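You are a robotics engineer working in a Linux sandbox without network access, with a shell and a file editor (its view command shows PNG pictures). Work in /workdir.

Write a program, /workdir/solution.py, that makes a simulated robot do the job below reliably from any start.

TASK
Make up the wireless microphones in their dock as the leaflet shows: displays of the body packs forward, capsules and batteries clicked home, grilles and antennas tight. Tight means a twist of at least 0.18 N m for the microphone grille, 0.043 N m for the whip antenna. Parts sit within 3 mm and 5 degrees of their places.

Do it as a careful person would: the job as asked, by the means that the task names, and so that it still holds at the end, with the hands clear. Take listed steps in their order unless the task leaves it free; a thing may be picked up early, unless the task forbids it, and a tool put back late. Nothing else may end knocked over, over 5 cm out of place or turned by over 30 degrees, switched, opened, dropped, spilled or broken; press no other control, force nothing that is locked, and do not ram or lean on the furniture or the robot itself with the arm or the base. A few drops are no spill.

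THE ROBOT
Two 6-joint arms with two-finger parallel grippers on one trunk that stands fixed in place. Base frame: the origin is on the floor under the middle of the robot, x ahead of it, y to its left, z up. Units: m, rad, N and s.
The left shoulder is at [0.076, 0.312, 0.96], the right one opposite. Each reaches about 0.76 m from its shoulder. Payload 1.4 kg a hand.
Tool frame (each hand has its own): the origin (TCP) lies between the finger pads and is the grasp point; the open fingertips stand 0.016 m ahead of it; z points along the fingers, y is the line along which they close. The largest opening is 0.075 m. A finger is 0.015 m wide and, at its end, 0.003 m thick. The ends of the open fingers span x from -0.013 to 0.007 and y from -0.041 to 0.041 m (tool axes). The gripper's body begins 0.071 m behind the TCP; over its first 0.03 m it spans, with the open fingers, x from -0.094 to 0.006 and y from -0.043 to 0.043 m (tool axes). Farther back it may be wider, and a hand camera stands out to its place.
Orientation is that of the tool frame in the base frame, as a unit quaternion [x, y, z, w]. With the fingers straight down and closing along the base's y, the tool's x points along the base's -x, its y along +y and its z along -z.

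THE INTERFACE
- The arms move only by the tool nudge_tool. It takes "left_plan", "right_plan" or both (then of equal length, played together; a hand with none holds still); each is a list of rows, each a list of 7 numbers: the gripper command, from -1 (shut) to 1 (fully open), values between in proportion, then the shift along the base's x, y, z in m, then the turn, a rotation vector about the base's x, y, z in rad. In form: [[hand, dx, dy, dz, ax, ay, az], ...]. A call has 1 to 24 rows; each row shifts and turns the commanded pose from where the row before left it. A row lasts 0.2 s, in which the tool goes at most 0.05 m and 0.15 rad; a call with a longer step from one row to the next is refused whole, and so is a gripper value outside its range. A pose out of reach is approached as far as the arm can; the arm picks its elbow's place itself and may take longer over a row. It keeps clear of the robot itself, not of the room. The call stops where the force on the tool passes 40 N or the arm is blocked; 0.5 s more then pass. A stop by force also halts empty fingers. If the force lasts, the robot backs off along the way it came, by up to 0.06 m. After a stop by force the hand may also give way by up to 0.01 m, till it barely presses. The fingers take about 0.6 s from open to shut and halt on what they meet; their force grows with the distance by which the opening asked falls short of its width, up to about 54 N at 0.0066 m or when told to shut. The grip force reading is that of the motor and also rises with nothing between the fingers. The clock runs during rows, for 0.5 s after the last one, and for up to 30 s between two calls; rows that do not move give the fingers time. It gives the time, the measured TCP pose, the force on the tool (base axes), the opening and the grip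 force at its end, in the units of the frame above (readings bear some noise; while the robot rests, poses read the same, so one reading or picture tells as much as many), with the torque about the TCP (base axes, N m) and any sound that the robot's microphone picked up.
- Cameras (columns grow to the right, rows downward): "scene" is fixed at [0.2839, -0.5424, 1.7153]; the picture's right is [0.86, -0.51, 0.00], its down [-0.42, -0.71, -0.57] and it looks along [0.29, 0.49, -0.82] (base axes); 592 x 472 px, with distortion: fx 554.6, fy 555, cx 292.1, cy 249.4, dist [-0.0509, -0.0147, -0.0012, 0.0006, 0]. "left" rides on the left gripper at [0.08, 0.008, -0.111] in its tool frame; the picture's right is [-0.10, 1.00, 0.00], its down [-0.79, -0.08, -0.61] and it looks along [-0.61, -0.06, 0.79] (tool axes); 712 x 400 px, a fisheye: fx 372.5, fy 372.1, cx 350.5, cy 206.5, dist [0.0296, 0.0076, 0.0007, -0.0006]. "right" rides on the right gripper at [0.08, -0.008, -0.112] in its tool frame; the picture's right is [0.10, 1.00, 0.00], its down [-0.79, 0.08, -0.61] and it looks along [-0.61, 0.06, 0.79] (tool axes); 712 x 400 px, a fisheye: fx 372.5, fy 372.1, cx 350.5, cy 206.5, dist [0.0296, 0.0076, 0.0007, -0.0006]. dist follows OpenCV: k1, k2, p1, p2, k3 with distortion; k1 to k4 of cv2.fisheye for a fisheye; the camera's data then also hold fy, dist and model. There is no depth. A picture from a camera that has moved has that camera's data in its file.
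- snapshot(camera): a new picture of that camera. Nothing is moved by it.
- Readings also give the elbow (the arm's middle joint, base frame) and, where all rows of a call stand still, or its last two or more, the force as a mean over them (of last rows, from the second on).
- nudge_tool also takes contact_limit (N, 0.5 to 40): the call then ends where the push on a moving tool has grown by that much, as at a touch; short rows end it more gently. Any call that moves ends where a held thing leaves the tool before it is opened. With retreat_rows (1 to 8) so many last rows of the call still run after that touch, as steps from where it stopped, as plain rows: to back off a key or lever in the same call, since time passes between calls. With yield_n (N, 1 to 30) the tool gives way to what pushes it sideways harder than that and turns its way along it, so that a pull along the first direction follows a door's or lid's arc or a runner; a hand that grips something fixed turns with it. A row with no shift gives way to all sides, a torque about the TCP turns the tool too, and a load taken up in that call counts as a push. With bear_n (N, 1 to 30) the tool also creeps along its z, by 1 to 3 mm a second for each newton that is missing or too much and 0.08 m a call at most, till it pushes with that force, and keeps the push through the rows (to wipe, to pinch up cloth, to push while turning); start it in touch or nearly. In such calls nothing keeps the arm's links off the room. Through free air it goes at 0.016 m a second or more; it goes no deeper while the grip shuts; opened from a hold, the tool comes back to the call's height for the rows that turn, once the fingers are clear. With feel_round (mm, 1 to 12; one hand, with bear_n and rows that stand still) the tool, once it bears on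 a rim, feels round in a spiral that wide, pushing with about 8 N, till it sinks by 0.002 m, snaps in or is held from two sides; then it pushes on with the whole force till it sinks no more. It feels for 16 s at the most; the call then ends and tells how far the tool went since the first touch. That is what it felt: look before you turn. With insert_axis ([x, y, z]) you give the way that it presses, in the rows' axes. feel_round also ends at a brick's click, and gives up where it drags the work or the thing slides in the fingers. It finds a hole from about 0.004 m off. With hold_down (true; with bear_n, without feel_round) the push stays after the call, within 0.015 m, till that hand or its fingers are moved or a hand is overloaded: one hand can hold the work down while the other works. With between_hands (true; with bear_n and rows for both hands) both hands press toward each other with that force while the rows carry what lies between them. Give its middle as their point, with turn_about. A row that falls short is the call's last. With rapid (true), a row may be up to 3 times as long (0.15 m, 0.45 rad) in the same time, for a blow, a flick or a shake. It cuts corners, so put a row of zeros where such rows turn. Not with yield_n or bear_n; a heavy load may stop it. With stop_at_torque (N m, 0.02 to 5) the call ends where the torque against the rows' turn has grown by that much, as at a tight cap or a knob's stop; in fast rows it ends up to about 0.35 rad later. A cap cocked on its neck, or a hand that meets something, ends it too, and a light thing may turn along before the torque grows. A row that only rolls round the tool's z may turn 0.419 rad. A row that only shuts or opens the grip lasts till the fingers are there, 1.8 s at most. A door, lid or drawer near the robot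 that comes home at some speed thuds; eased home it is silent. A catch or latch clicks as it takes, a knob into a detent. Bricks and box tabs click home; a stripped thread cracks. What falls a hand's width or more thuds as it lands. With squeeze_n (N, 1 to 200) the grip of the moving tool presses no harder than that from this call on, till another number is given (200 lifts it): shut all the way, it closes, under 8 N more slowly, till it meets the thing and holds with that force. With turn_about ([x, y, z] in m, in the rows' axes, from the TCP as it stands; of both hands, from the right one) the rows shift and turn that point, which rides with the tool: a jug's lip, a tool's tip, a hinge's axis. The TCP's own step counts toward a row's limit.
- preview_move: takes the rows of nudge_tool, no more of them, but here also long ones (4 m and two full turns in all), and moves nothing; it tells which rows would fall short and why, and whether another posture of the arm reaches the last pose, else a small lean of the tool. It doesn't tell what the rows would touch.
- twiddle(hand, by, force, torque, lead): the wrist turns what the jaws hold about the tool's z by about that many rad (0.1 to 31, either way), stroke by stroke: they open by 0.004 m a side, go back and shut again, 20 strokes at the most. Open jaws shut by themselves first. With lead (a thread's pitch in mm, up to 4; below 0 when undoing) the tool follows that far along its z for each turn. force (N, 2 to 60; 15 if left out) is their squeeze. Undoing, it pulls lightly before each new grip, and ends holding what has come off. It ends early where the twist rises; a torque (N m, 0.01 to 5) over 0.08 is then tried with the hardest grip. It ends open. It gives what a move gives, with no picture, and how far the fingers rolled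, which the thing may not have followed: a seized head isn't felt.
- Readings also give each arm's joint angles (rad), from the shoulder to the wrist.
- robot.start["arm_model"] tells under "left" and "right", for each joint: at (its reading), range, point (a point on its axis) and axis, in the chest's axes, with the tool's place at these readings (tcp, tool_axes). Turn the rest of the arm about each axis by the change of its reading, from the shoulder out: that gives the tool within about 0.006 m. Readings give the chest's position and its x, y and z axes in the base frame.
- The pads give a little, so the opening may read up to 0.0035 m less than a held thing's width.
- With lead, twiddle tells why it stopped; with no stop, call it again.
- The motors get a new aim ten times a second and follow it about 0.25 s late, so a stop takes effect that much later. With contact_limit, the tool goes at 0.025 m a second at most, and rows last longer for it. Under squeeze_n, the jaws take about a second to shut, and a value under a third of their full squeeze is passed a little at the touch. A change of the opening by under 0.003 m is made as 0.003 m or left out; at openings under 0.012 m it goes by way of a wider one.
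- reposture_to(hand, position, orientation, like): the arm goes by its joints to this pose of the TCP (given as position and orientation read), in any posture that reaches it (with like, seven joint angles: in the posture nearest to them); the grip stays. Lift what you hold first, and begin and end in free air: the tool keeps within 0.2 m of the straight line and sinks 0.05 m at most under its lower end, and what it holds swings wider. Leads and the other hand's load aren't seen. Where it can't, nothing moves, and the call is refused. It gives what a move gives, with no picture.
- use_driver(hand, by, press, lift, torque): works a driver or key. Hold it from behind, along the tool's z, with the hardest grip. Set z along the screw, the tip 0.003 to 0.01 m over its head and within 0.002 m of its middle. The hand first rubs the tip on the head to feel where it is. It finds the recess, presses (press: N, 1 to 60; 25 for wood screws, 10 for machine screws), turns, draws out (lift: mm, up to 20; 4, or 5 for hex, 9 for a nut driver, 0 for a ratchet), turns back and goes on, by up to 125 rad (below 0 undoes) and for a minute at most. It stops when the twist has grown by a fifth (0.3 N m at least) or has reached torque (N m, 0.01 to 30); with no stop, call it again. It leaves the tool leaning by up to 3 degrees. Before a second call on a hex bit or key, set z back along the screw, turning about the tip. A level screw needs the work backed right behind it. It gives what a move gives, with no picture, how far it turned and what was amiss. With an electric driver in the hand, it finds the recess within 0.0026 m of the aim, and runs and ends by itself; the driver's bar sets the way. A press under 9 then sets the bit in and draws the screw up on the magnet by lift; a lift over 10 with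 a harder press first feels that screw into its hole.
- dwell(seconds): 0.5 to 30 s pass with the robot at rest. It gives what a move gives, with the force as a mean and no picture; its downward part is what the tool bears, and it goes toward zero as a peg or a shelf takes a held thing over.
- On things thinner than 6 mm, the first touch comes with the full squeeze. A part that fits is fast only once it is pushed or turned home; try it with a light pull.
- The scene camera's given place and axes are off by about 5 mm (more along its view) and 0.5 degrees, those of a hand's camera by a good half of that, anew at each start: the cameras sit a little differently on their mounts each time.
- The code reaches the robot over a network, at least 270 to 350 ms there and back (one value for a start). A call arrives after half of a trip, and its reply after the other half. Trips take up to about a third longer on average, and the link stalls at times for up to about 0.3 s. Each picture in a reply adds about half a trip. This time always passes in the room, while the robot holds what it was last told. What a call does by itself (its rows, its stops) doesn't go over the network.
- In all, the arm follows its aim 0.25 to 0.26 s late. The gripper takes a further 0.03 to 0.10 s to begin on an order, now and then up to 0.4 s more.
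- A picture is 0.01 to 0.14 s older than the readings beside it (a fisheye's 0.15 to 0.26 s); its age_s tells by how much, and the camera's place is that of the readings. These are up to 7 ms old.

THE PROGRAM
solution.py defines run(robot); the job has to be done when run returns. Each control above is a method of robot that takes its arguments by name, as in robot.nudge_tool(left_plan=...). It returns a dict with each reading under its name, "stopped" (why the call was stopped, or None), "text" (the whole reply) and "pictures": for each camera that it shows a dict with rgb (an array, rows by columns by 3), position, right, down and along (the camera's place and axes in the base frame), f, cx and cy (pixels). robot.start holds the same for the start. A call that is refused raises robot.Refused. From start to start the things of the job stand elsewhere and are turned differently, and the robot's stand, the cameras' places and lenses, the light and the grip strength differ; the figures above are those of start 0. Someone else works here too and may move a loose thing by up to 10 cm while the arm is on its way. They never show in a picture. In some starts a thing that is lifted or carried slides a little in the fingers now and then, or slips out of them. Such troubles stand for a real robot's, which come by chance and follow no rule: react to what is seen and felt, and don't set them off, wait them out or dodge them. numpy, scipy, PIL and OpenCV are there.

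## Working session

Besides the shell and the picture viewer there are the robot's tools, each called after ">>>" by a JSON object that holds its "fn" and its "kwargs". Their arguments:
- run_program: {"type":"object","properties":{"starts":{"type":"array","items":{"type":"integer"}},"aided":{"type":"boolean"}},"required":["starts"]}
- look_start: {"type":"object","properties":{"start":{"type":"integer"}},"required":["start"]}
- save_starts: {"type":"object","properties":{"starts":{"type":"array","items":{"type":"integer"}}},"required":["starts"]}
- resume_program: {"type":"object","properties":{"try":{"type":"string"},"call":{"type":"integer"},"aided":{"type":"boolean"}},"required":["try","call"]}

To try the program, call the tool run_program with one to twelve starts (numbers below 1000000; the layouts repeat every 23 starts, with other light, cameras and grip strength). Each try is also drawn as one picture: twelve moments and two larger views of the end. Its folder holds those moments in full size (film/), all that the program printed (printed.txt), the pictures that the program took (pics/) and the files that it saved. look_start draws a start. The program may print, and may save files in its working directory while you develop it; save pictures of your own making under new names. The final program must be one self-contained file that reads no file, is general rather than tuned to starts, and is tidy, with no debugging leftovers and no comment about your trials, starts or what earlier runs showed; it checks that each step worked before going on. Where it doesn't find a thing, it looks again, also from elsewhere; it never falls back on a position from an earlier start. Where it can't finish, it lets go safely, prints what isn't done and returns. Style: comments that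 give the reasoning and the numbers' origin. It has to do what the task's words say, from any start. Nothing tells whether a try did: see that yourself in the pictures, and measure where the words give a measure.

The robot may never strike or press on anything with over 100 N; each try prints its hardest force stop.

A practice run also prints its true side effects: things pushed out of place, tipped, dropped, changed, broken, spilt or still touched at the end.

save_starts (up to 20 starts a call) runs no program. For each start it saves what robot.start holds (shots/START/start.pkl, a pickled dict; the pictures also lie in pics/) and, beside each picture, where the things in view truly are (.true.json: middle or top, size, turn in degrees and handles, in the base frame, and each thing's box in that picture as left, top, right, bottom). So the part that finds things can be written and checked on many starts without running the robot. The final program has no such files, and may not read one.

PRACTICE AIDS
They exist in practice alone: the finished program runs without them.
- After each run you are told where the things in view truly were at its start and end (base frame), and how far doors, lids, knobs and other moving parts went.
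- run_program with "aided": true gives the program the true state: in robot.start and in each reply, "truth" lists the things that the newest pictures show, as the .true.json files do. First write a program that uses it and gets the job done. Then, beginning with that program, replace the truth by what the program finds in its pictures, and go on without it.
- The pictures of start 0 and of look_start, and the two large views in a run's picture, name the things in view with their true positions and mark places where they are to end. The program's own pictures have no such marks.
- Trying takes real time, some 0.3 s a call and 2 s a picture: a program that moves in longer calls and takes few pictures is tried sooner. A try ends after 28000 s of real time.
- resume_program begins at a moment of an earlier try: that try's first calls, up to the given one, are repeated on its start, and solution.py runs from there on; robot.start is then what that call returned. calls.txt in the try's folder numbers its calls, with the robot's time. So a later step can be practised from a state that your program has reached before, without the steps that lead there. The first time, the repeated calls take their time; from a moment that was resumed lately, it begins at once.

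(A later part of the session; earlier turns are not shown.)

View /workdir/view/a.png

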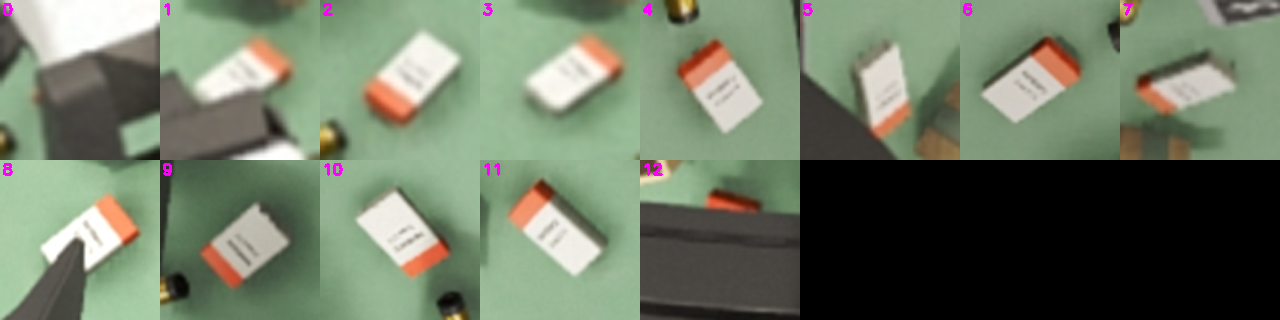

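```bash
cd /workdir && cat > dev/t23.py <<'EOF'
# t23.py START:k ... -> mask + overlay
from fnd import *
ims={}
for n in {a.split(':')[0] for a in sys.argv[1:]}:
    K=[0]
    def hook(w,seen,o):
        key='%s:%d'%(n,K[0]); K[0]+=1
        if key not in sys.argv: return
        v=w.view; c=Canvas(v); w.hide_robot(c,{a.side:a.camera for a in w.arms}.get(o['camera'],w.scene))
        im=draw(w,v); m=cv2.resize((c.depth==0).astype(np.uint8),(640,360))
        cv2.drawContours(im,cv2.findContours(m,cv2.RETR_LIST,cv2.CHAIN_APPROX_NONE)[0],-1,(255,255,0),1); ims[key]=im
    replay(n,hook=hook)
ims=[ims[a] for a in sys.argv[1:]]
while len(ims)%2: ims.append(0*ims[0])
cv2.imwrite('view/a.png',np.vstack([np.hstack(ims[i:i+2]) for i in range(0,len(ims),2)])[...,::-1])
EOF
export OPENBLAS_NUM_THREADS=1; python3 dev/t23.py 60:9 61:2 61:4 61:5 | grep -v register; python3 dev/fnd.py -v 61 | grep -v register | cut -c1-200 | sed 's/lost.*| off/off/' | head -7;  python3 dev/t23.py 60:9 61:2 61:4 61:5 >/dev/null
```

```text
60 14s rms 0.9 lost ['battery'] off []
61 11s rms 2.2 lost [] off ['handle 20', 'handle 5', 'capsule 4', 'red ring 3']
0 scene 3.7s off [] | poor []
1 scene 4.4s off ['capsule 12 tilt0/90'] | poor []
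2 left 5.5s off ['capsule 12 tilt0/90'] | poor []
3 left 6.4s off ['capsule 12 tilt0/90'] | poor []
4 left 7.2s off ['capsule 13 tilt0/90'] | poor []
5 left 7.4s off ['capsule 13 tilt0/90'] | poor []
6 right 9.3s off ['dock 51', 'capsule 13 tilt0/90'] | poor []
```

View /workdir/view/a.png

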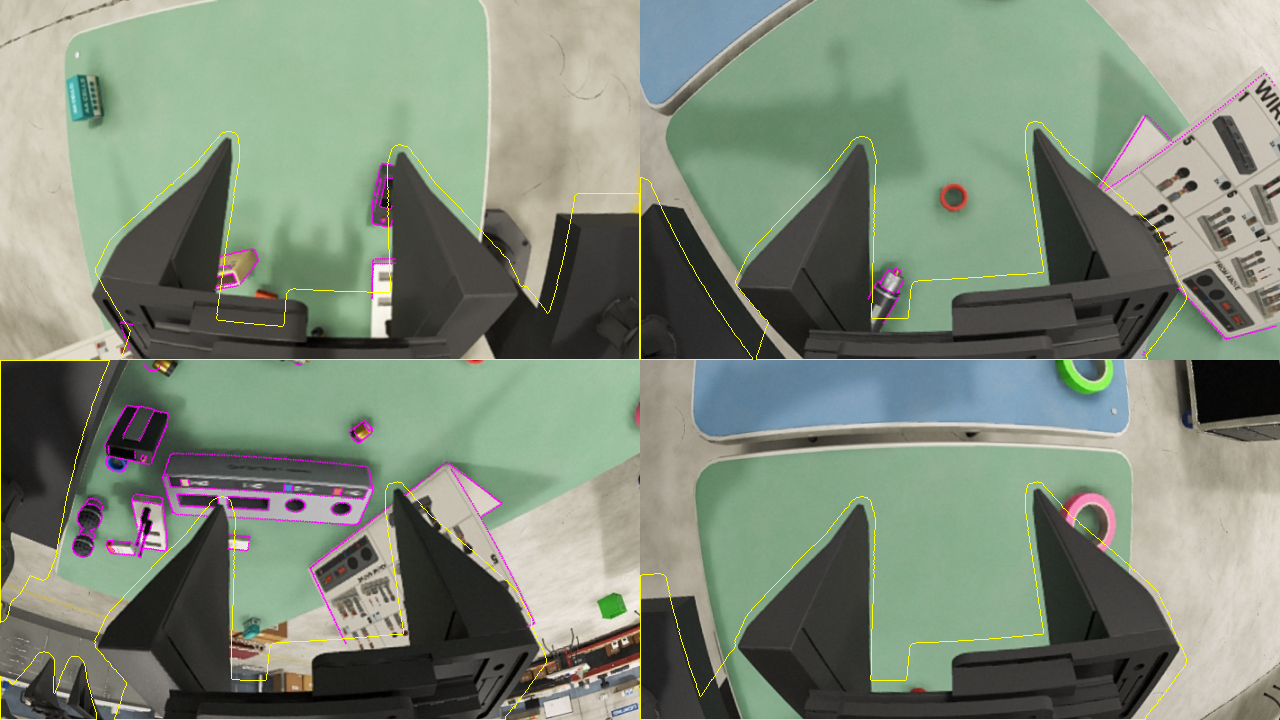

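```bash
cd /workdir && python3 - <<'EOF'
import sys; sys.path.insert(0,'/workdir/dev')
from ed import *
between('src/b_shapes.py',"    slide = brick((-94","\n\n\nFINGERS =","""    slide = brick((-94, 5), (0, sign * 25), (-72, -60), HAND_COLOUR, trust=0)
    return Shape('finger', [Solid(tip + kink, HAND_COLOUR), Solid(kink + root, HAND_COLOUR, trust=0), slide])""")
edit('src/b_shapes.py',("(-45, 45), (-101, -72)","(-45, 45), (-101, -60)"))
between('src/e_sight.py',"        rests = [(1.0, rest)","        for holder in","""        # Antennas come in their holder, and only batteries come on any of their faces.
        rests = RESTS.get(shape, [UPRIGHT]) + FALLS.get(shape, []) * (thing.fell or shape is BATTERY)
        guesses = [(1.0 if rest is rests[0] else 0.8, T, None) for rest in rests if thing.fell or shape is not ANTENNA
                   for T in canvas.search(shape, rest, allowed, self.rng)]
""")
EOF
dev/fall.sh | grep -v "lost \[\] off \[\]"
```

```text
27 9s rms 0.9 lost [] off ['dock 48']
28 9s rms 1.0 lost [] off ['dock 61']
31 8s rms 2.1 lost [] off ['handle 7']
66 10s rms 1.4 lost [] off ['capsule 5 tilt0/90']
68 24s rms 1.9 lost [] off ['handle 6']
```

```bash
cd /workdir && export OPENBLAS_NUM_THREADS=1; python3 dev/fnd.py -v 27 | cut -c1-170 | sed 's/lost.*| off/off/' | grep -B1 "dock" | head -8; python3 dev/t23.py 27:7 27:8 31:1 31:2 >/dev/null; python3 dev/fnd.py -v 31 | cut -c1-170 | sed 's/lost.*| off/off/' | head -7;  python3 dev/t23.py 27:7 27:8 31:1 31:2 >/dev/null
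```

```text
   register 351 of 422, 6 of 10, doubt 28
1 left 5.3s off ['dock 49', 'battery 139 tilt90/90'] | poor []
2 left 6.0s off ['dock 50', 'battery 140 tilt90/90'] | poor ['dock 139/0.48']
3 left 7.8s off ['dock 49'] | poor []
4 left 8.2s off ['dock 49'] | poor ['dock 118/0.51']
   register 140 of 161, 5 of 10, doubt 28
5 right 9.0s off ['dock 49'] | poor ['dock 30/0.43', 'blue ring 12/0.00']
6 right 9.5s off ['dock 48'] | poor ['battery 10/0.48']
0 scene 3.3s off [] | poor []
   register 245 of 338, 7 of 9, doubt 28
1 left 4.2s off ['handle 6'] | poor []
2 left 5.3s off ['handle 7'] | poor []
3 left 6.4s off ['handle 7'] | poor []
4 left 6.4s off ['handle 7'] | poor []
   register 268 of 360, 10 of 13, doubt 28
```

View /workdir/view/a.png

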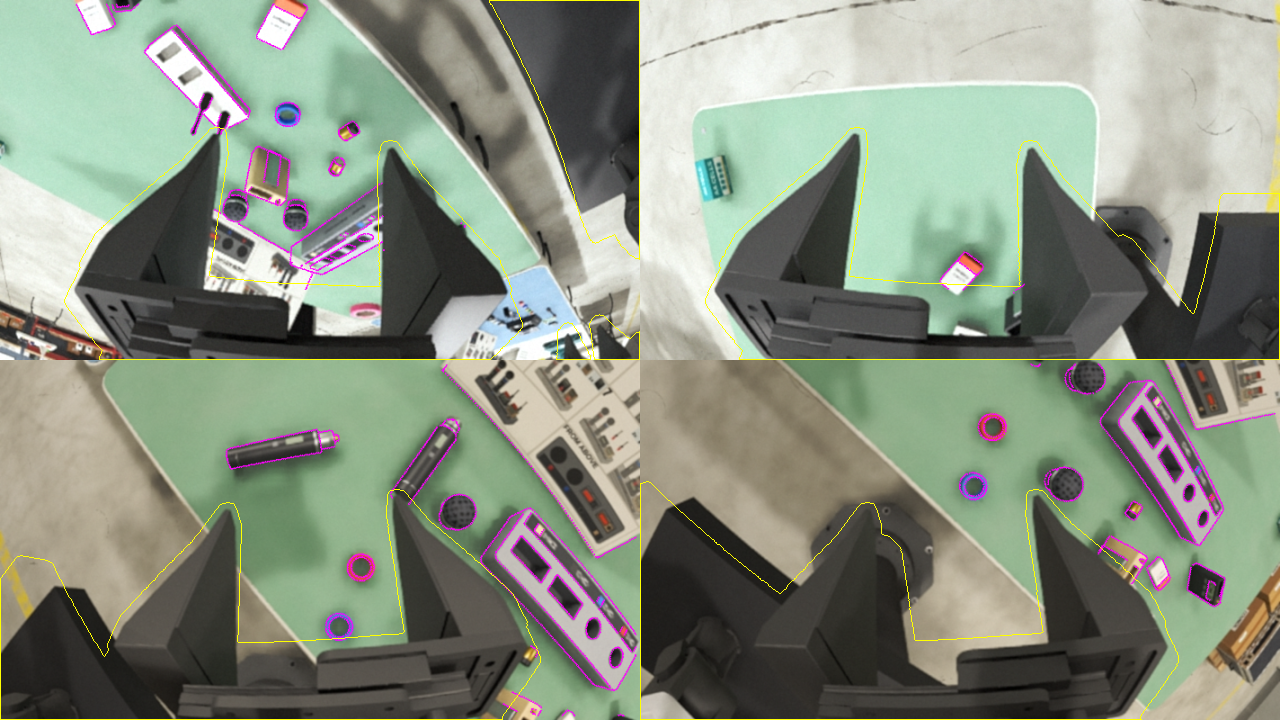

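```bash
cd /workdir && python3 - <<'EOF'
import sys; sys.path.insert(0,'/workdir/dev')
from ed import *
between('src/e_sight.py',"    def polish(self","    def find(self",'''    def polish(self, canvas, thing, offers):
        """Of these offers, turned and slid, the one whose edges and colours agree best: (pose, parent) or None."""
        shape, screens, trials = thing.shape, self.screens(canvas.view, [thing]), []

        def attempt(odds, T, parent):
            play = spread_of(0.4, 0.7) if parent else RESTING * 4 + np.array([1, 1, 0, 0, 0, 0]) * 0.02 * shape.radius
            T, _, agreed = fit_alone(canvas.view, shape, T, play, screens)
            trials.append((odds * agreed * canvas.rate(shape, T[None]).evidence[0], odds, T, parent, agreed))

        for _, odds, T, parent in offers:
            middle = place(T, shape.centre)
            upright = shape in ROUND and T[2, 2] ** 2 > 0.9
            for angle in [0] if upright else [0, np.pi] + [k * np.pi + a for k in (0, 1) for a in (-0.4, 0.4)] * (shape not in ROUND):
                attempt(odds, shift(middle) @ rot_z(angle) @ shift(-middle) @ T, parent)
        # Long edges agree however far a thing is slid along them.
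        _, odds, T, parent, _ = max(trials, key=lambda trial: trial[0])
        if shape in (DOCK, HOLDER, HANDLE):
            for step in (-0.3, -0.17, -0.08, 0.08, 0.17, 0.3):
                attempt(odds, shift(step * shape.radius * unit(T[:3, shape.size.argmax()] * [1, 1, 0])) @ T, parent)
        return next(((T, parent) for _, _, T, parent, agreed in sorted(trials, key=lambda trial: -trial[0])
                     if agreed > 0.55 and canvas.stands_free(shape, T) > 0.7), None)

    def retrace(self, arm, thing, play):
        """Seek, in the last picture, a thing that has slid in its seat or in the hand by more than edges can bridge.

        `play` is the spread of such a slide. Gives the thing's (edge length, share found) afterwards.
        """
        view, shape, parent = self.view, thing.shape, thing.parent
        about = shift(place(thing.local, shape.centre) if thing.pivot is None else thing.pivot)
        poses = np.array([parent.T @ about @ small_move(d) @ inverse(about) @ thing.local
                          for d in play * self.rng.uniform(-2, 2, (600, 6))])
        canvas, screens, trials = Canvas(view), self.screens(view, [thing]), []
        for body in screens:
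            at, depth = canvas.covered(*body)
            canvas.depth.flat[at] = depth
        evidence, pixels = canvas.rate(shape, poses, 150).evidence, view.project(place(poses, shape.skin[::10]))
        while len(trials) < 10 and evidence.max() > -np.inf:
            best = evidence.argmax()
            trials.append(fit_alone(view, shape, poses[best], spread_of(1.0, 1.0), screens))
            evidence[np.abs(pixels - pixels[best]).max((1, 2)) < 6] = -np.inf
        T, length, agreed = max(trials, key=lambda trial: trial[2] * np.sqrt(trial[1]))
        if length < 8 or agreed < 0.6:
            return length, 0.0
        thing.rest_on(parent, inverse(parent.T) @ T, thing.freedom, thing.pivot)
        thing.loosen(0.2 * play, thing.pivot)
        return self.fit(view, arm.camera, [t for t in self.things if self.in_view(view, t)] + self.fingers[arm])[thing]

''')
between('src/e_sight.py',"                fine = thing in doubted","                thing.grain =","""                result = self.polish(canvas, thing, best)
                if result is None:
                    sought[thing] = [guess for guess in sought[thing] if not any(guess[1] is offer[2] for offer in best)]
                    continue
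                if not (thing in doubted and seen[thing][1] > 0.6
                        and same_pose(thing.shape, result[0], thing.T, MM + 2 * view.grain(thing.middle))):
                    self.settle(view, camera, thing, *result)
                    found.append(thing)
""")
edit('src/b_shapes.py',("def same_pose(shape, A, B):","def same_pose(shape, A, B, within):"),("< 3 * MM + 0.2 * shape.radius\n","< within\n"))
edit('dev/dbg.py',("same_pose(t.shape, before[t], t.T)","same_pose(t.shape, before[t], t.T, .008)"))
open('/workdir/src/c_vision.py','a').write('''

def fit_alone(view, shape, T, play, screens):
    """Fit one shape's edges from a pose on, changing nothing else. Gives its pose, edge length and share found."""
    estimate = Estimate()
    frame = Frame(estimate, None, T, play, shape)
    _, length, agreed = fit_edges(view, Frame(estimate, None, view.T, np.zeros(6)), [frame], screens)
    return frame.T, length[0], agreed[0]
''')
EOF
dev/fall.sh | cut -c1-100
```

```text
23 9s rms 0.8 lost [] off []
24 13s rms 0.5 lost [] off []
25 8s rms 0.9 lost [] off ['capsule 2 tilt0/90']
26 17s rms 0.7 lost [] off []
27 10s rms 0.7 lost [] off []
28 10s rms 0.7 lost ['grille'] off []
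30 12s rms 0.5 lost [] off []
31 9s rms 0.6 lost [] off []
32 12s rms 1.4 lost [] off ['capsule 5']
33 13s rms 0.8 lost [] off []
34 9s rms 0.8 lost [] off []
50 14s rms 0.8 lost [] off []
52 10s rms 0.7 lost [] off []
58 15s rms 0.6 lost [] off []
59 12s rms 0.7 lost [] off []
60 13s rms 1.2 lost [] off []
61 11s rms 1.0 lost [] off []
62 9s rms 0.8 lost [] off []
64 11s rms 0.7 lost [] off []
65 10s rms 0.9 lost [] off []
66 12s rms 0.7 lost ['capsule'] off []
67 21s rms 0.7 lost [] off []
68 18s rms 0.6 lost [] off []
```

```bash
cd /workdir
python3 - <<'EOF'
import sys; sys.path.insert(0,'/workdir/dev')
from ed import *
# --- arm: poses as the robot itself reckons them
edit('src/d_arm.py',
('''    def bodies(self, q=None, width=None):
        """The hand as the cameras see it."""
        T, width = self.tool(self.q if q is None else q), self.width if width is None else width
''','''    def frames(self, q, as_read=False):
        """Shoulder, elbow, pitch joint, wrist and tool as they truly lie, or as the robot itself takes them to."""
        if as_read:
            return arm_frames(self.side, q)
        base, tip = self.ends()
        *links, tool = (base @ f for f in arm_frames(self.side, q + self.bend(q)))
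        return *links, tool @ tip

    def bodies(self, q=None, width=None, as_read=False):
        """The hand's shapes with their poses."""
        T, width = self.frames(self.q if q is None else q, as_read)[-1], self.width if width is None else width
'''),
('''    def balls(self, q):''','''    def balls(self, q, as_read=False):'''),
('''        base, tip = self.ends()
        shoulder, elbow, pitch, wrist, tool = (base @ f for f in arm_frames(self.side, q + self.bend(q)))
''','''        shoulder, elbow, pitch, wrist, tool = self.frames(q, as_read)
'''),
("place(tool @ tip, on_tool)","place(tool, on_tool)"),
('''        base, tip = self.ends()
        return base @ tool_at(self.side, q + self.bend(q)) @ tip
''','''        return self.frames(q)[-1]
'''))
between('src/e_world.py',"class World(Sight):","    def ways_out",'''FAR = 0.03  # more room than this is not told apart


def nearest(points, thick, bodies):
    """For each set of a stack of points, with their thicknesses, the least distance to some (shape, pose)."""
    distance = np.full(points.shape[:2], FAR)
    for shape, at in bodies:
        middle, half = place(at, shape.centre), np.abs(at[:3, :3]) @ shape.size / 2
        near = np.abs(points[..., 2] - middle[2]) < half[2] + thick + FAR
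        for axis in (0, 1):
            near &= np.abs(points[..., axis] - middle[axis]) < half[axis] + thick + FAR
        if near.any():
            apart = shape.distance(place(inverse(at), points[near])) - thick[np.nonzero(near)[1]]
            distance[near] = np.minimum(distance[near], apart)
    return distance.min(1)


class World(Sight):
    def room(self, arm, q, opening, loaded=False, instead=None, low=False, partner=None):
        """The least distance between arm and surroundings at each posture of a stack.

        With `loaded`, what the hand holds has to stay clear too; `instead` maps things to the poses that
        they will have by then, or to None; `partner` is the other arm's posture and opening by then.
        With `low`, nearness to the table counts less: fingertips that brush it do no harm.
        """
        instead, partner = instead or {}, partner or (arm.partner.q, arm.partner.width)
        opening = np.broadcast_to(opening, len(q))[:, None, None] / 2 * np.array([0, 1, 0])
        carried = [t for t in self.things if t.rides_on(arm)]
        rigid = np.vstack([PALM_SKIN] + [place(inverse(arm.T) @ t.T, t.shape.skin) for t in carried if loaded])
        hand = np.concatenate([FINGER_SKINS[0] - opening, FINGER_SKINS[1] + opening, rigid + 0 * opening], 1)
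        rooms = []
        # The robot keeps clear of itself by its own readings and cuts short a move that doesn't, so
        # that has to be allowed for as well as the true distances.
        for as_read in (False, True):
            centres, radii = arm.balls(q, as_read)
            points = np.concatenate([place(arm.frames(q, as_read)[-1], hand), centres], 1)
            # Far from the TCP the skin's points lie wider apart and the pose is less sure.
            thick = np.r_[np.clip(0.06 * np.linalg.norm(hand[0], axis=1) - 0.001, 0, 0.005), radii] + 0.004 * as_read
            theirs, their_radii = arm.partner.balls(partner[0], as_read)
            sparse = np.r_[np.arange(0, hand.shape[1], 8), hand.shape[1] + np.arange(len(radii))]
            apart = np.linalg.norm(points[:, sparse, None] - theirs, axis=-1) - their_radii - thick[sparse, None]
            rooms += [apart.min((1, 2)) - 0.005, nearest(points, thick, arm.partner.bodies(*partner, as_read)),
                      nearest(points[:, :-4], thick[:-4], [(TRUNK, np.eye(4))])]  # the upper arm stands on it
            if not as_read:
                poses = [(t.shape, instead.get(t, t.T)) for t in self.things if t not in carried]
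                height = (points[..., 2] - TABLE_Z - thick).min(1)
                rooms += [(height - 0.7 * MM) * 3 if low else height,
                          nearest(points, thick, [body for body in poses if body[1] is not None])]
        return np.min(rooms, 0)

''')
edit('src/e_world.py',
("""        shape, apart = thing.shape, {t: t.shape.distance(place(inverse(t.T), CELLS + 0.008 * UP)) for t in self.things}
        table = (self.bare | (apart.pop(thing) < 0.015)).astype(np.uint8)
""","""        shape, apart = thing.shape, self.distances()
        table = (self.bare | (apart.pop(thing) < 0.015)).astype(np.uint8)
"""),
("""        reach = np.hypot(CELLS[..., 0] - BASE['left'][0], np.abs(CELLS[..., 1]) - BASE['left'][1])
        worth = np.where((reach < 0.62)""","""        worth = np.where((reach_to(CELLS) < 0.62)"""),
('''    def places(self, thing):''','''    def distances(self):
        """How far each cell of the table is from each thing."""
        return {t: t.shape.distance(place(inverse(t.T), CELLS + 0.008 * UP)) for t in self.things}

    def blind_spot(self):
        """The middle of the widest patch of table that the present search has not accounted for, or None."""
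        unknown = ~self.searched & (reach_to(CELLS) < 0.75) & inside(CELLS[self.bare][:, :2], CELLS[..., :2], 0.01)
        unknown &= np.min(list(self.distances().values()), 0) > 0.015
        width = cv2.distanceTransform(unknown.astype(np.uint8), cv2.DIST_L2, 5)
        spot = CELLS.reshape(-1, 3)[np.argmax(np.minimum(width, 3) - reach_to(CELLS))]
        self.searched |= np.linalg.norm(CELLS - spot, axis=-1) < 0.06
        return spot if unknown.any() else None

    def places(self, thing):'''))
edit('src/e_sight.py',
("""TABLE_Z), -1)[:, :, 0]
""",'''TABLE_Z), -1)[:, :, 0]


def reach_to(points):
    """How far points are, in plan, from the nearer arm's turntable."""
    return np.hypot(points[..., 0] - BASE['left'][0], np.abs(points[..., 1]) - BASE['left'][1])
'''),
("np.hypot(xy[:, 0], np.abs(xy[:, 1]) - 0.3) < REACH + 2 * shape.radius","reach_to(xy) < REACH + 2 * shape.radius"),
("REACH, CELL = 0.82, 0.01","REACH, CELL = 0.76, 0.01"),
("""        self.bare = np.zeros(CELLS.shape[:2], bool)  # cells of the table that were seen with nothing on them
""","""        # Cells of the table that were seen with nothing on them: ever, and in the present search.
        self.bare, self.searched = np.zeros((2,) + CELLS.shape[:2], bool)
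"""),
("""        self.bare |= cv2.morphologyEx(green, cv2.MORPH_OPEN, np.ones((4, 4))) > 0
""","""        self.searched |= cv2.morphologyEx(green, cv2.MORPH_OPEN, np.ones((3, 3))) > 0
        self.bare |= self.searched
"""),
("""    def forget(self, thing):
        self.things.remove(thing)
        self.lost.append(thing)
""","""    def forget(self, thing):
        self.things.remove(thing)
        self.lost.append(thing)
        self.searched[:] = False
"""))
# --- grasps
between('src/f_plan.py',"def grasps_of(","DEEP, SHALLOW",'''def family(azimuths, width, heights, contacts, turn=UPRIGHT):
    """Grasps, in degrees and mm, whose jaws close square to the part's length while the tool tilts from it by any of TILTS.

    A height is (how far up the part, cost); a contact is (x, z, cost), the spot on the pads that takes it.
    A `turn` of the whole family makes the jaws close on the part's ends instead.
    """
    return [(shift(0, 0, height * MM) @ turn @ leaning(azimuth * DEG, tilt) @ shift(-x * MM, 0, -z * MM), width * MM, dear + shallow)
            for azimuth in azimuths for height, dear in heights for x, z, shallow in contacts for tilt in TILTS]


def grasps_of(*families):
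    return Grasps([row for arguments in families for row in family(*arguments)])


''')
edit('src/f_plan.py',
("DEEP, SHALLOW, TIP = (0, 2, 0.0), (1.5, 8, 0.3), (2, 11.5, 0.7)","DEEP, SHALLOW, TIP, VERY_TIP = (0, 2, 0.0), (1.5, 8, 0.3), (2, 11.5, 0.7), (2.5, 13.3, 1.2)"),
("((15, 0), (18, 0.3)), (DEEP, SHALLOW, TIP))),","((15, 0), (18, 0.3)), (DEEP, SHALLOW, TIP)),\n                       ((0, 180), 26, ((13, 0.5),), (TIP,), rot_z(np.pi / 2) @ rot_x(np.pi / 2))),"),
("((22, 0), (26, 0.2)), (DEEP, SHALLOW, TIP))),","((22, 0), (28, 0.2)), (DEEP, SHALLOW, TIP, VERY_TIP))),"),
("(SHALLOW, TIP, (2.5, 13, 1.0))),\n                       ((0, 180), 14, ((52, 0),), (SHALLOW,))),","(SHALLOW, TIP, VERY_TIP)),\n                       ((0, 180), 14, ((52, 0),), (SHALLOW,)),\n                       ((0, 180), 61.6, ((30.8, 0.5),), (TIP, VERY_TIP), rot_x(np.pi / 2))),"))
# --- hands
between('src/g_skills.py',"    def tour(self","    def approach(",'''    def go_and_view(self, arm, points, cost):
        """Bring an arm's camera to where it sees the points. Gives whether it got there."""
        for q in islice(self.world.viewpoints(arm, np.array(points), cost), 3):
            route = self.world.route(arm, q)
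            if route:
                try:
                    arm.follow(route)
                    return True
                except Trouble as trouble:
                    print(trouble)
        return False

    def look_down_at(self, point, turn=0):
        """Bring a free hand's camera over a point, from a side chosen by chance. Gives that arm, or None."""
        arms = sorted(self.world.arms, key=lambda arm: np.linalg.norm(BASE[arm.side] - point))
        side = self.world.rng.uniform(0, 2 * np.pi)
        for arm in (arm for arm in arms[::(-1) ** turn] if not arm.load):
            self.park(arm.partner)
            if self.go_and_view(arm, [point], lambda azimuth, elevation, distance: (
                    10 * np.abs(distance - 0.22) + 2 * np.abs(elevation - 55 * DEG) - 0.5 * np.cos(azimuth - side))):
                return arm
        return None

    def tour(self, till_found, scatter=0.0):
        """Look over the table from each arm's overviews, or from postures scattered round them."""
        world = self.world
        side = np.mean([thing.middle[1] for thing in world.lost] or [0])
        for arm in world.arms[::1 if side >= 0 else -1]:
            self.park(arm.partner)
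            for q in OVERVIEWS * MIRROR[arm.side] + scatter * world.rng.uniform(-1, 1, OVERVIEWS.shape):
                if till_found and not world.lost:
                    return
                clear = joint_room(q) > 0.05 and world.room(arm, q[None], arm.width, loaded=True)[0] > 0.025
                if route := clear and world.route(arm, q):
                    arm.follow(route)
                    world.look(arm)

    def take_stock(self):
        """Look with the scene camera, then with the hands' from ever other places, till nothing is missing."""
        world, first = self.world, not self.world.things
        if first:
            world.look()  # the leaflet stands higher than the hands do at first
        for arm in world.arms:
            self.park(arm)
        world.look()
        self.tour(till_found=not first)
        for thing in world.lost:
            thing.fell = True
        for _ in range(8):
            spot = world.blind_spot() if world.lost and world.things else None
            if spot is not None and (arm := self.look_down_at(spot + 0.01 * UP)):
                world.look(arm)
        self.tour(till_found=True, scatter=0.3)

    def call_witness(self, arm, points):
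        """A camera judges distance poorly, so the free hand's looks on from the side. Gives the arms that look."""
        sight = points[0] - arm.camera.T[:3, 3]
        heading = np.arctan2(sight[1], sight[0])
        came = self.go_and_view(arm.partner, points, lambda azimuth, elevation, distance: (
            10 * distance + 3 * np.cos(azimuth - heading) ** 2 + 2 * np.abs(elevation - 20 * DEG)))
        return [arm.partner, arm] if came else [arm]

    def sees(self, arm, thing):
        """Whether a new picture shows a thing. One in a hand or a seat is followed if it has slid there."""
        length, share = self.world.look(arm).get(thing, (0, 0))
        if not thing.loose and length > 8 and share < 0.65:
            slide = thing.seat.fit.slide if thing.seat else SLIDE_IN_HAND
            share = max(share, self.world.retrace(arm, thing, slide)[1])
        return length > 8 and share > 0.45

    def inspect(self, thing):
        """Look at a thing from close by, from up to three sides. One that none of them shows counts as lost."""
        for turn in range(3):
            arm = thing in self.world.things and self.look_down_at(thing.middle, turn)
            if arm and self.sees(arm, thing):
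                return
        self.lose(thing)
        raise Trouble('the %s is gone from its place' % thing.name)

    def lose(self, thing):
        """A thing has fallen, with all that is on it."""
        for rider in [t for t in self.world.things if t is thing or t.rides_on(thing)]:
            rider.hang_on(None, RESTING)
            rider.seat, rider.fell = None, True
            self.world.forget(rider)

    def confirm(self, arm, thing):
        if not self.sees(arm, thing):
            self.inspect(thing)

    def check_load(self, arm):
        """Make sure that the thing is still in the hand, and see how it lies there now."""
        thing = arm.load
        if arm.width < arm.load_width - 5 * MM:
            self.unload(arm)
            self.lose(thing)
            raise Trouble('the %s slipped out of the %s hand' % (thing.name, arm.side))
        thing.shake(1.5)
        self.sees(arm, thing)

''')
edit('src/g_skills.py',
("""            self.see(arm, thing)
            T = thing.T @ grasp @ shift(0, 0, -back)
""","""            was = thing.T
            if (not self.sees(arm, thing) and thing.loose) or np.linalg.norm(gap(thing.T, was) / spread_of(25, 25)) > 1:
                thing.grain = np.inf
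                raise Trouble('the %s is not where it was thought to be' % thing.name)
            T = thing.T @ grasp @ shift(0, 0, -back)
"""),
("""        self.play, self.station = spread_of(play[0], play[1]), {'gap': RELEASE_GAP, **station}
""","""        self.play, self.station = spread_of(play[0], play[1]), {'gap': RELEASE_GAP, **station}
        self.slide = spread_of((0, 0, max(landing / 2, 2)), 0)  # let go above its place, a part may sink by itself
"""),
("FULL_SQUEEZE = 200\n","SLIDE_IN_HAND = spread_of((7, 0, 7), (0, 12, 0))\nFULL_SQUEEZE = 200\n"),
("""    def __init__(self, world, place_name, shape, below, at=(0, 0, 0)):
        self.world, self.shape, self.below, self.home = world, shape, below, shift(np.multiply(at, MM))
        self.name, self.fit, self.done = '%s %s' % (place_name, shape.name), FITS.get(shape), False
""","""    def __init__(self, world, place_name, shape, below, at=(0, 0, 0)):
        self.world, self.shape, self.below, self.home = world, shape, below, shift(np.multiply(at, MM))
        self.name, self.fit, self.done = '%s %s' % (place_name, shape.name), FITS.get(shape), False
        self.clicked, self.turned = False, 0.0
"""))
between('src/g_skills.py',"    def put_down(self","    def stops(",'''    def put_down(self, arm, T, drop):
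        """Set the held thing on the table; where the fingers would touch first, let it go `drop` above."""
        thing = arm.load
        self.carry_to(arm, shift(0, 0, 0.03) @ T)
        arm.go(self.tool_for(arm, shift(0, 0, drop + 0.006) @ T), within=2 * MM)
        arm.follow(arm.line(self.tool_for(arm, shift(0, 0, drop - 0.002) @ T)), speed=0.2, free=False)
        thing.rest_on(None, shift(*(thing.T - T)[:2, 3], 0) @ T, RESTING)
        thing.shake(2)
        thing.fell = True
        self.let_go(arm, APPROACH_GAP / 2)
        self.confirm(arm, thing)

''')
between('src/g_skills.py',"    def stops(",None,'''    def set_aside(self, arm, wanted=None):
        """Put the held thing down at the wanted pose or, if it lies in the hand unfit for that, wherever it can go."""
        world, thing = self.world, arm.load
        a, grasp = world.arms.index(arm), self.held_grasp(arm)
        tries = [([wanted], drop) for drop in (0, 2, 5) if wanted is not None]
        for poses, drop in tries + [(world.places(thing), drop) for drop in (0, 3, 10, 25)]:
            stops = [Station(world, thing, shift(0, 0, drop * MM) @ T, grasps=grasp) for T in poses]
            for stop in sorted(stops, key=lambda stop: stop.best()[a, 0]):
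                if stop.best()[a, 0] < NO and stop.check().best()[a, 0] < NO:
                    return self.put_down(arm, shift(0, 0, -drop * MM) @ stop.pose_for(a, 0), drop * MM)
        raise Trouble('no place to put the %s down' % thing.name)

    def plan(self, thing, seat):
        """Legs that bring a thing to its seat. Between close neighbours the jaws open less."""
        goal, stops = seat.station(thing), [Station(self.world, thing, T, toll=1.2) for T in self.world.places(thing)]
        lift = FITS[thing.shape].entry + 0.01 if thing.parent and thing.shape is not ANTENNA else 0.03
        for opening in (APPROACH_GAP, RELEASE_GAP):
            legs = plan_legs(Station(self.world, thing, thing.T, lift, opening), goal, stops)
            if legs:
                return legs
        return None

    def fetch(self, things, seat):
        """Get one of the things into a hand that can seat it. Gives that arm and the part's spin on the seat."""
        arms, stop = self.world.arms, None
        for _ in range(12):
            arm = next((arm for arm in arms if arm.load), None)
            if arm:
                if arm.load in things and stop is None:
                    goal = seat.station(arm.load, self.held_grasp(arm)).check()
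                    if goal.best()[arms.index(arm), 0] < NO:
                        return arm, inverse(goal.T) @ goal.pose_for(arms.index(arm), 0)
                self.set_aside(arm, stop)
                continue
            thing, legs = next(((t, legs) for t in things for legs in [self.plan(t, seat)] if legs), (things[0], None))
            if thing.grain > (CLEAR_GRAIN if legs else CLEAR_GRAIN / 2) and thing.loose:
                self.inspect(thing)
                thing.grain = 0
                continue
            if not legs:
                raise Trouble('no grasp brings a %s to its place' % seat.shape.name)
            a, g, start, end = legs[0]
            print('  legs', [(arms[l[0]].side, int(np.rint(TILTS[l[1] % len(TILTS)] / DEG)), int(l[1] // len(TILTS)), round(float(l[2].best()[l[0], l[1]]), 1), round(float(l[3].best()[l[0], l[1]]), 1)) for l in legs])  # DEV
            self.pick(arms[a], thing, start, g)
            things, stop = [thing], end.T if len(legs) > 1 else None
        raise Trouble('the %s took too many grasps' % seat.shape.name)
''')
edit('src/g_skills.py',("FULL_SQUEEZE = 200\n","FULL_SQUEEZE = 200\nCLEAR_GRAIN = 1.4 * MM  # with larger pixels, a small part's pose is too unsure to plan on\n"))
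edit('src/h_fitting.py',
("""        # Let go above its place, a part may slide down by itself.
        thing.loosen(spread_of((0, 0, 0.5 + 0.3 * height / MM), 0))
        self.let_go(arm, seat.fit.station['gap'])
        self.see(arm, thing)
""","""        thing.loosen(0.3 * seat.fit.slide)
        self.let_go(arm, seat.fit.station['gap'])
        self.confirm(arm, thing)
"""),
("""shift(0, 0, -0.03)))
        self.see(arm, thing)
""","""shift(0, 0, -0.03)))
        self.sees(arm, thing)
"""),
("""        arm.open_to(0.05)
        self.see(arm, thing)
""","""        arm.open_to(0.05)
        self.confirm(arm, thing)
"""),
("            hands.see(arm, thing)\n","            hands.sees(arm, thing)\n"))
edit('src/i_job.py',
("""        self.see(strokes.arm, seat.part)
""","""        self.confirm(strokes.arm, seat.part)
"""),
("            self.see(strokes.arm, grille)\n","            self.confirm(strokes.arm, grille)\n"))
between('src/i_job.py',"    def clear_hands(",None,'''    def clear_hands(self, put_down=False):
        """After trouble: lift what is held, let go of what is only gripped, and bring both arms home."""
        world = self.world
        for arm in world.arms * 3:
            try:
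                if arm.load:
                    self.check_load(arm)
                    if world.room(arm, arm.q[None], arm.width, loaded=True)[0] < 3 * MM:
                        self.withdraw(arm, shift(0, 0, 0.045) @ arm.T)
                    if put_down:
                        self.set_aside(arm)
                elif arm.grip == -1:
                    arm.open_to(arm.width + RELEASE_GAP + 1.5 * MM)
                self.park(arm)
            except Trouble as trouble:
                print(trouble)

    def attend_to(self, seat):
        """Make a few attempts at a seat. What has gone astray might stand in the way, so it is sought first."""
        world = self.world
        for _ in range(ATTEMPTS):
            print('== %s  t=%.0f' % (seat.name, self.world.robot.t))  # DEV
            try:
                if set(world.lost) - self.missing or not (seat.part or self.loose(seat)):
                    self.take_stock()
                    self.missing = set(world.lost)
                self.complete(seat)
                seat.done = True
                checkpoint(self.world.robot, self)  # DEV
                return
            except Trouble as trouble:
                print('%s: %s' % (seat.name, trouble))
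                self.clear_hands()
        self.clear_hands(put_down=True)

    def ready_for(self, seat):
        """Nothing goes over a part that isn't in place yet."""
        earlier = self.seats[:self.seats.index(seat)]
        return all(other.done for other in earlier if other is seat.below or (seat.shape is GRILLE and other.below is seat.below))

    def review(self):
        """Look once more at each part that shows. What is gone from its place has to be done again."""
        for seat in self.seats[1:]:
            try:
                if seat.done and seat.part and seat.shape in (GRILLE, ANTENNA, BATTERY):
                    self.inspect(seat.part)
            except Trouble as trouble:
                print(trouble)
            seat.done = seat.done and seat.part is not None

    def work(self):
        for _ in range(2):
            for seat in self.seats:
                if not seat.done and self.ready_for(seat):
                    self.attend_to(seat)
            self.review()
            if all(seat.done for seat in self.seats):
                break
        self.clear_hands(put_down=True)
        for seat in self.seats:
            if not seat.done:
                print('not done:', seat.name)
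''')
edit('src/g_skills.py',
('''    def back_off(self, arm):
        path = arm.line(arm.T @ shift(0, 0, -BACK_OFF), arm.T)
        reachable''','''    def back_off(self, arm):
        self.withdraw(arm, arm.T @ shift(0, 0, -BACK_OFF))

    def withdraw(self, arm, T):
        """Go straight toward a pose, as far as the arm reaches."""
        path = arm.line(T, arm.T)
        reachable'''))
EOF
cat > dev/feas.py <<'EOF'
# offline plan feasibility from a replayed survey: python3 dev/feas.py starts...
from fnd import *
def world_of(n):
    w=replay(n); things_from_truth(w,w.robot.truth) if w.lost else None
    job=Job(w.robot); job.world=w
    for s in job.seats: s.world=w
    for a in w.arms: a.q=a.goal=a.home
    w.all(DOCK)[0].seat=job.dock
    return job,w
def seat_it(w,seat,thing):
    thing.seat=seat; thing.rest_on(seat.below.part,seat.home,seat.fit.play)
for n in sys.argv[1:] if __name__=='__main__' else []:
    job,w=world_of(n); t0=time.time(); out=[]
    for seat in job.seats[1:]:
        loose=sorted(job.loose(seat),key=lambda t:np.linalg.norm(t.middle-seat.at(0)[:3,3]))
        tag=seat.name[2]+seat.shape.name[:3]; s=''
        if not loose: thing=Thing(w.estimate,seat.shape); w.things.append(thing); s='unseen'
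        else:
            thing,legs=next(((t,l) for t in loose for l in [job.plan(t,seat)] if l),(loose[0],None))
            if legs:
                c=max(max(l[2].best()[l[0],l[1]],l[3].best()[l[0],l[1]]) for l in legs)
                if c>4.5 or len(legs)>2: s=''.join('LR'[l[0]] for l in legs)+'%.0f'%c
            else: s='NONE(pick %d seat %d)'%(np.isfinite(Station(w,thing,thing.T,gap=RELEASE_GAP).check().best()).sum(),np.isfinite(seat.station(thing).check().best()).sum())
        seat_it(w,seat,thing)
        if seat.shape in TURNING:
            sw=min((Swings(w,a,thing.T,TURNING[seat.shape]).widest() for a in w.arms),key=lambda s:s[0]); s+='/NOSWING' if sw[0]==NO else '/sw%.0f'%((sw[3]-sw[2])/DEG) if sw[3]-sw[2]<.8 else ''
        if seat.shape is GRILLE:
            p=plan_pair(w,thing.parent,thing,thing.parent.T,w.arms); s+='/p%.0f'%p[0]+(':%.0f'%((p[3][3]-p[3][2])/DEG) if p[0]<NO else '')
        if seat.shape is BATTERY:
            st=Station(w,thing,seat.at(0),.045,0,PRESSES[BATTERY],pushing=True).check()
            a,v,g=np.unravel_index(st.cost.argmin(),st.cost.shape); F=hardest_push(w.arms[a].side,st.q[a,0,v,g],FINGER_EDGE)
            if F<24 or st.cost.min()>4: s+='/pr%.0f:%.0fN'%(st.cost.min(),F)
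        if s: out.append(tag+' '+s)
    print('L%d'%(int(n)%23),'%.0fs'%(time.time()-t0),' | '.join(out),flush=True)
EOF
sed 's/fnd.py/feas.py/g; s/grep -v "^   register" | sort -n/grep -v "^   register\\|^[0-9]" | sort -V/' dev/fall.sh > dev/feasall.sh; chmod +x dev/feasall.sh; dev/build.sh dev/full.py; grep -n "\.see(" src/*.py; timeout 570 dev/feasall.sh 23 24 25 26 27 28 30 31 32 33 34 52
```

```text
L0 47s 1gri /p4:85 | 2gri /pinf | 4ant NONE(pick 67 seat 26) | 3bat /pr3:22N | 4bat /pr4:20N
L1 52s 1gri /p4:75 | 2gri /p5:35
L2 29s 1red NONE(pick 0 seat 60) | 1gri /p5:35 | 2gri /p6:25
L3 37s 2cap NONE(pick 0 seat 107) | 1gri /p5:30 | 2gri /p6:25
L4 32s 1gri /p4:100 | 2gri /p7:20 | 3bla NONE(pick 114 seat 0) | 4bei NONE(pick 83 seat 0) | 3ant /sw30 | 4ant /sw25 | 3bat NONE(pick 90 seat 0) | 4bat NONE(pick 88 seat 0)
L5 32s 1gri /p4:45 | 2gri /p5:40
L6 43s 1gri /p4:60 | 2gri /p4:55
L7 37s 1gri /p7:20 | 2gri /p4:55
L8 33s 1han LRR2 | 1gri /pinf | 2gri /pinf
L9 37s 1gri /p5:45 | 2gri /p5:50
L10 29s 1gri /p5:40 | 2gri /p7:20 | 3bla NONE(pick 59 seat 0)
L11 38s 1gri /p6:25 | 2gri /pinf | 4bat NONE(pick 0 seat 70)
```

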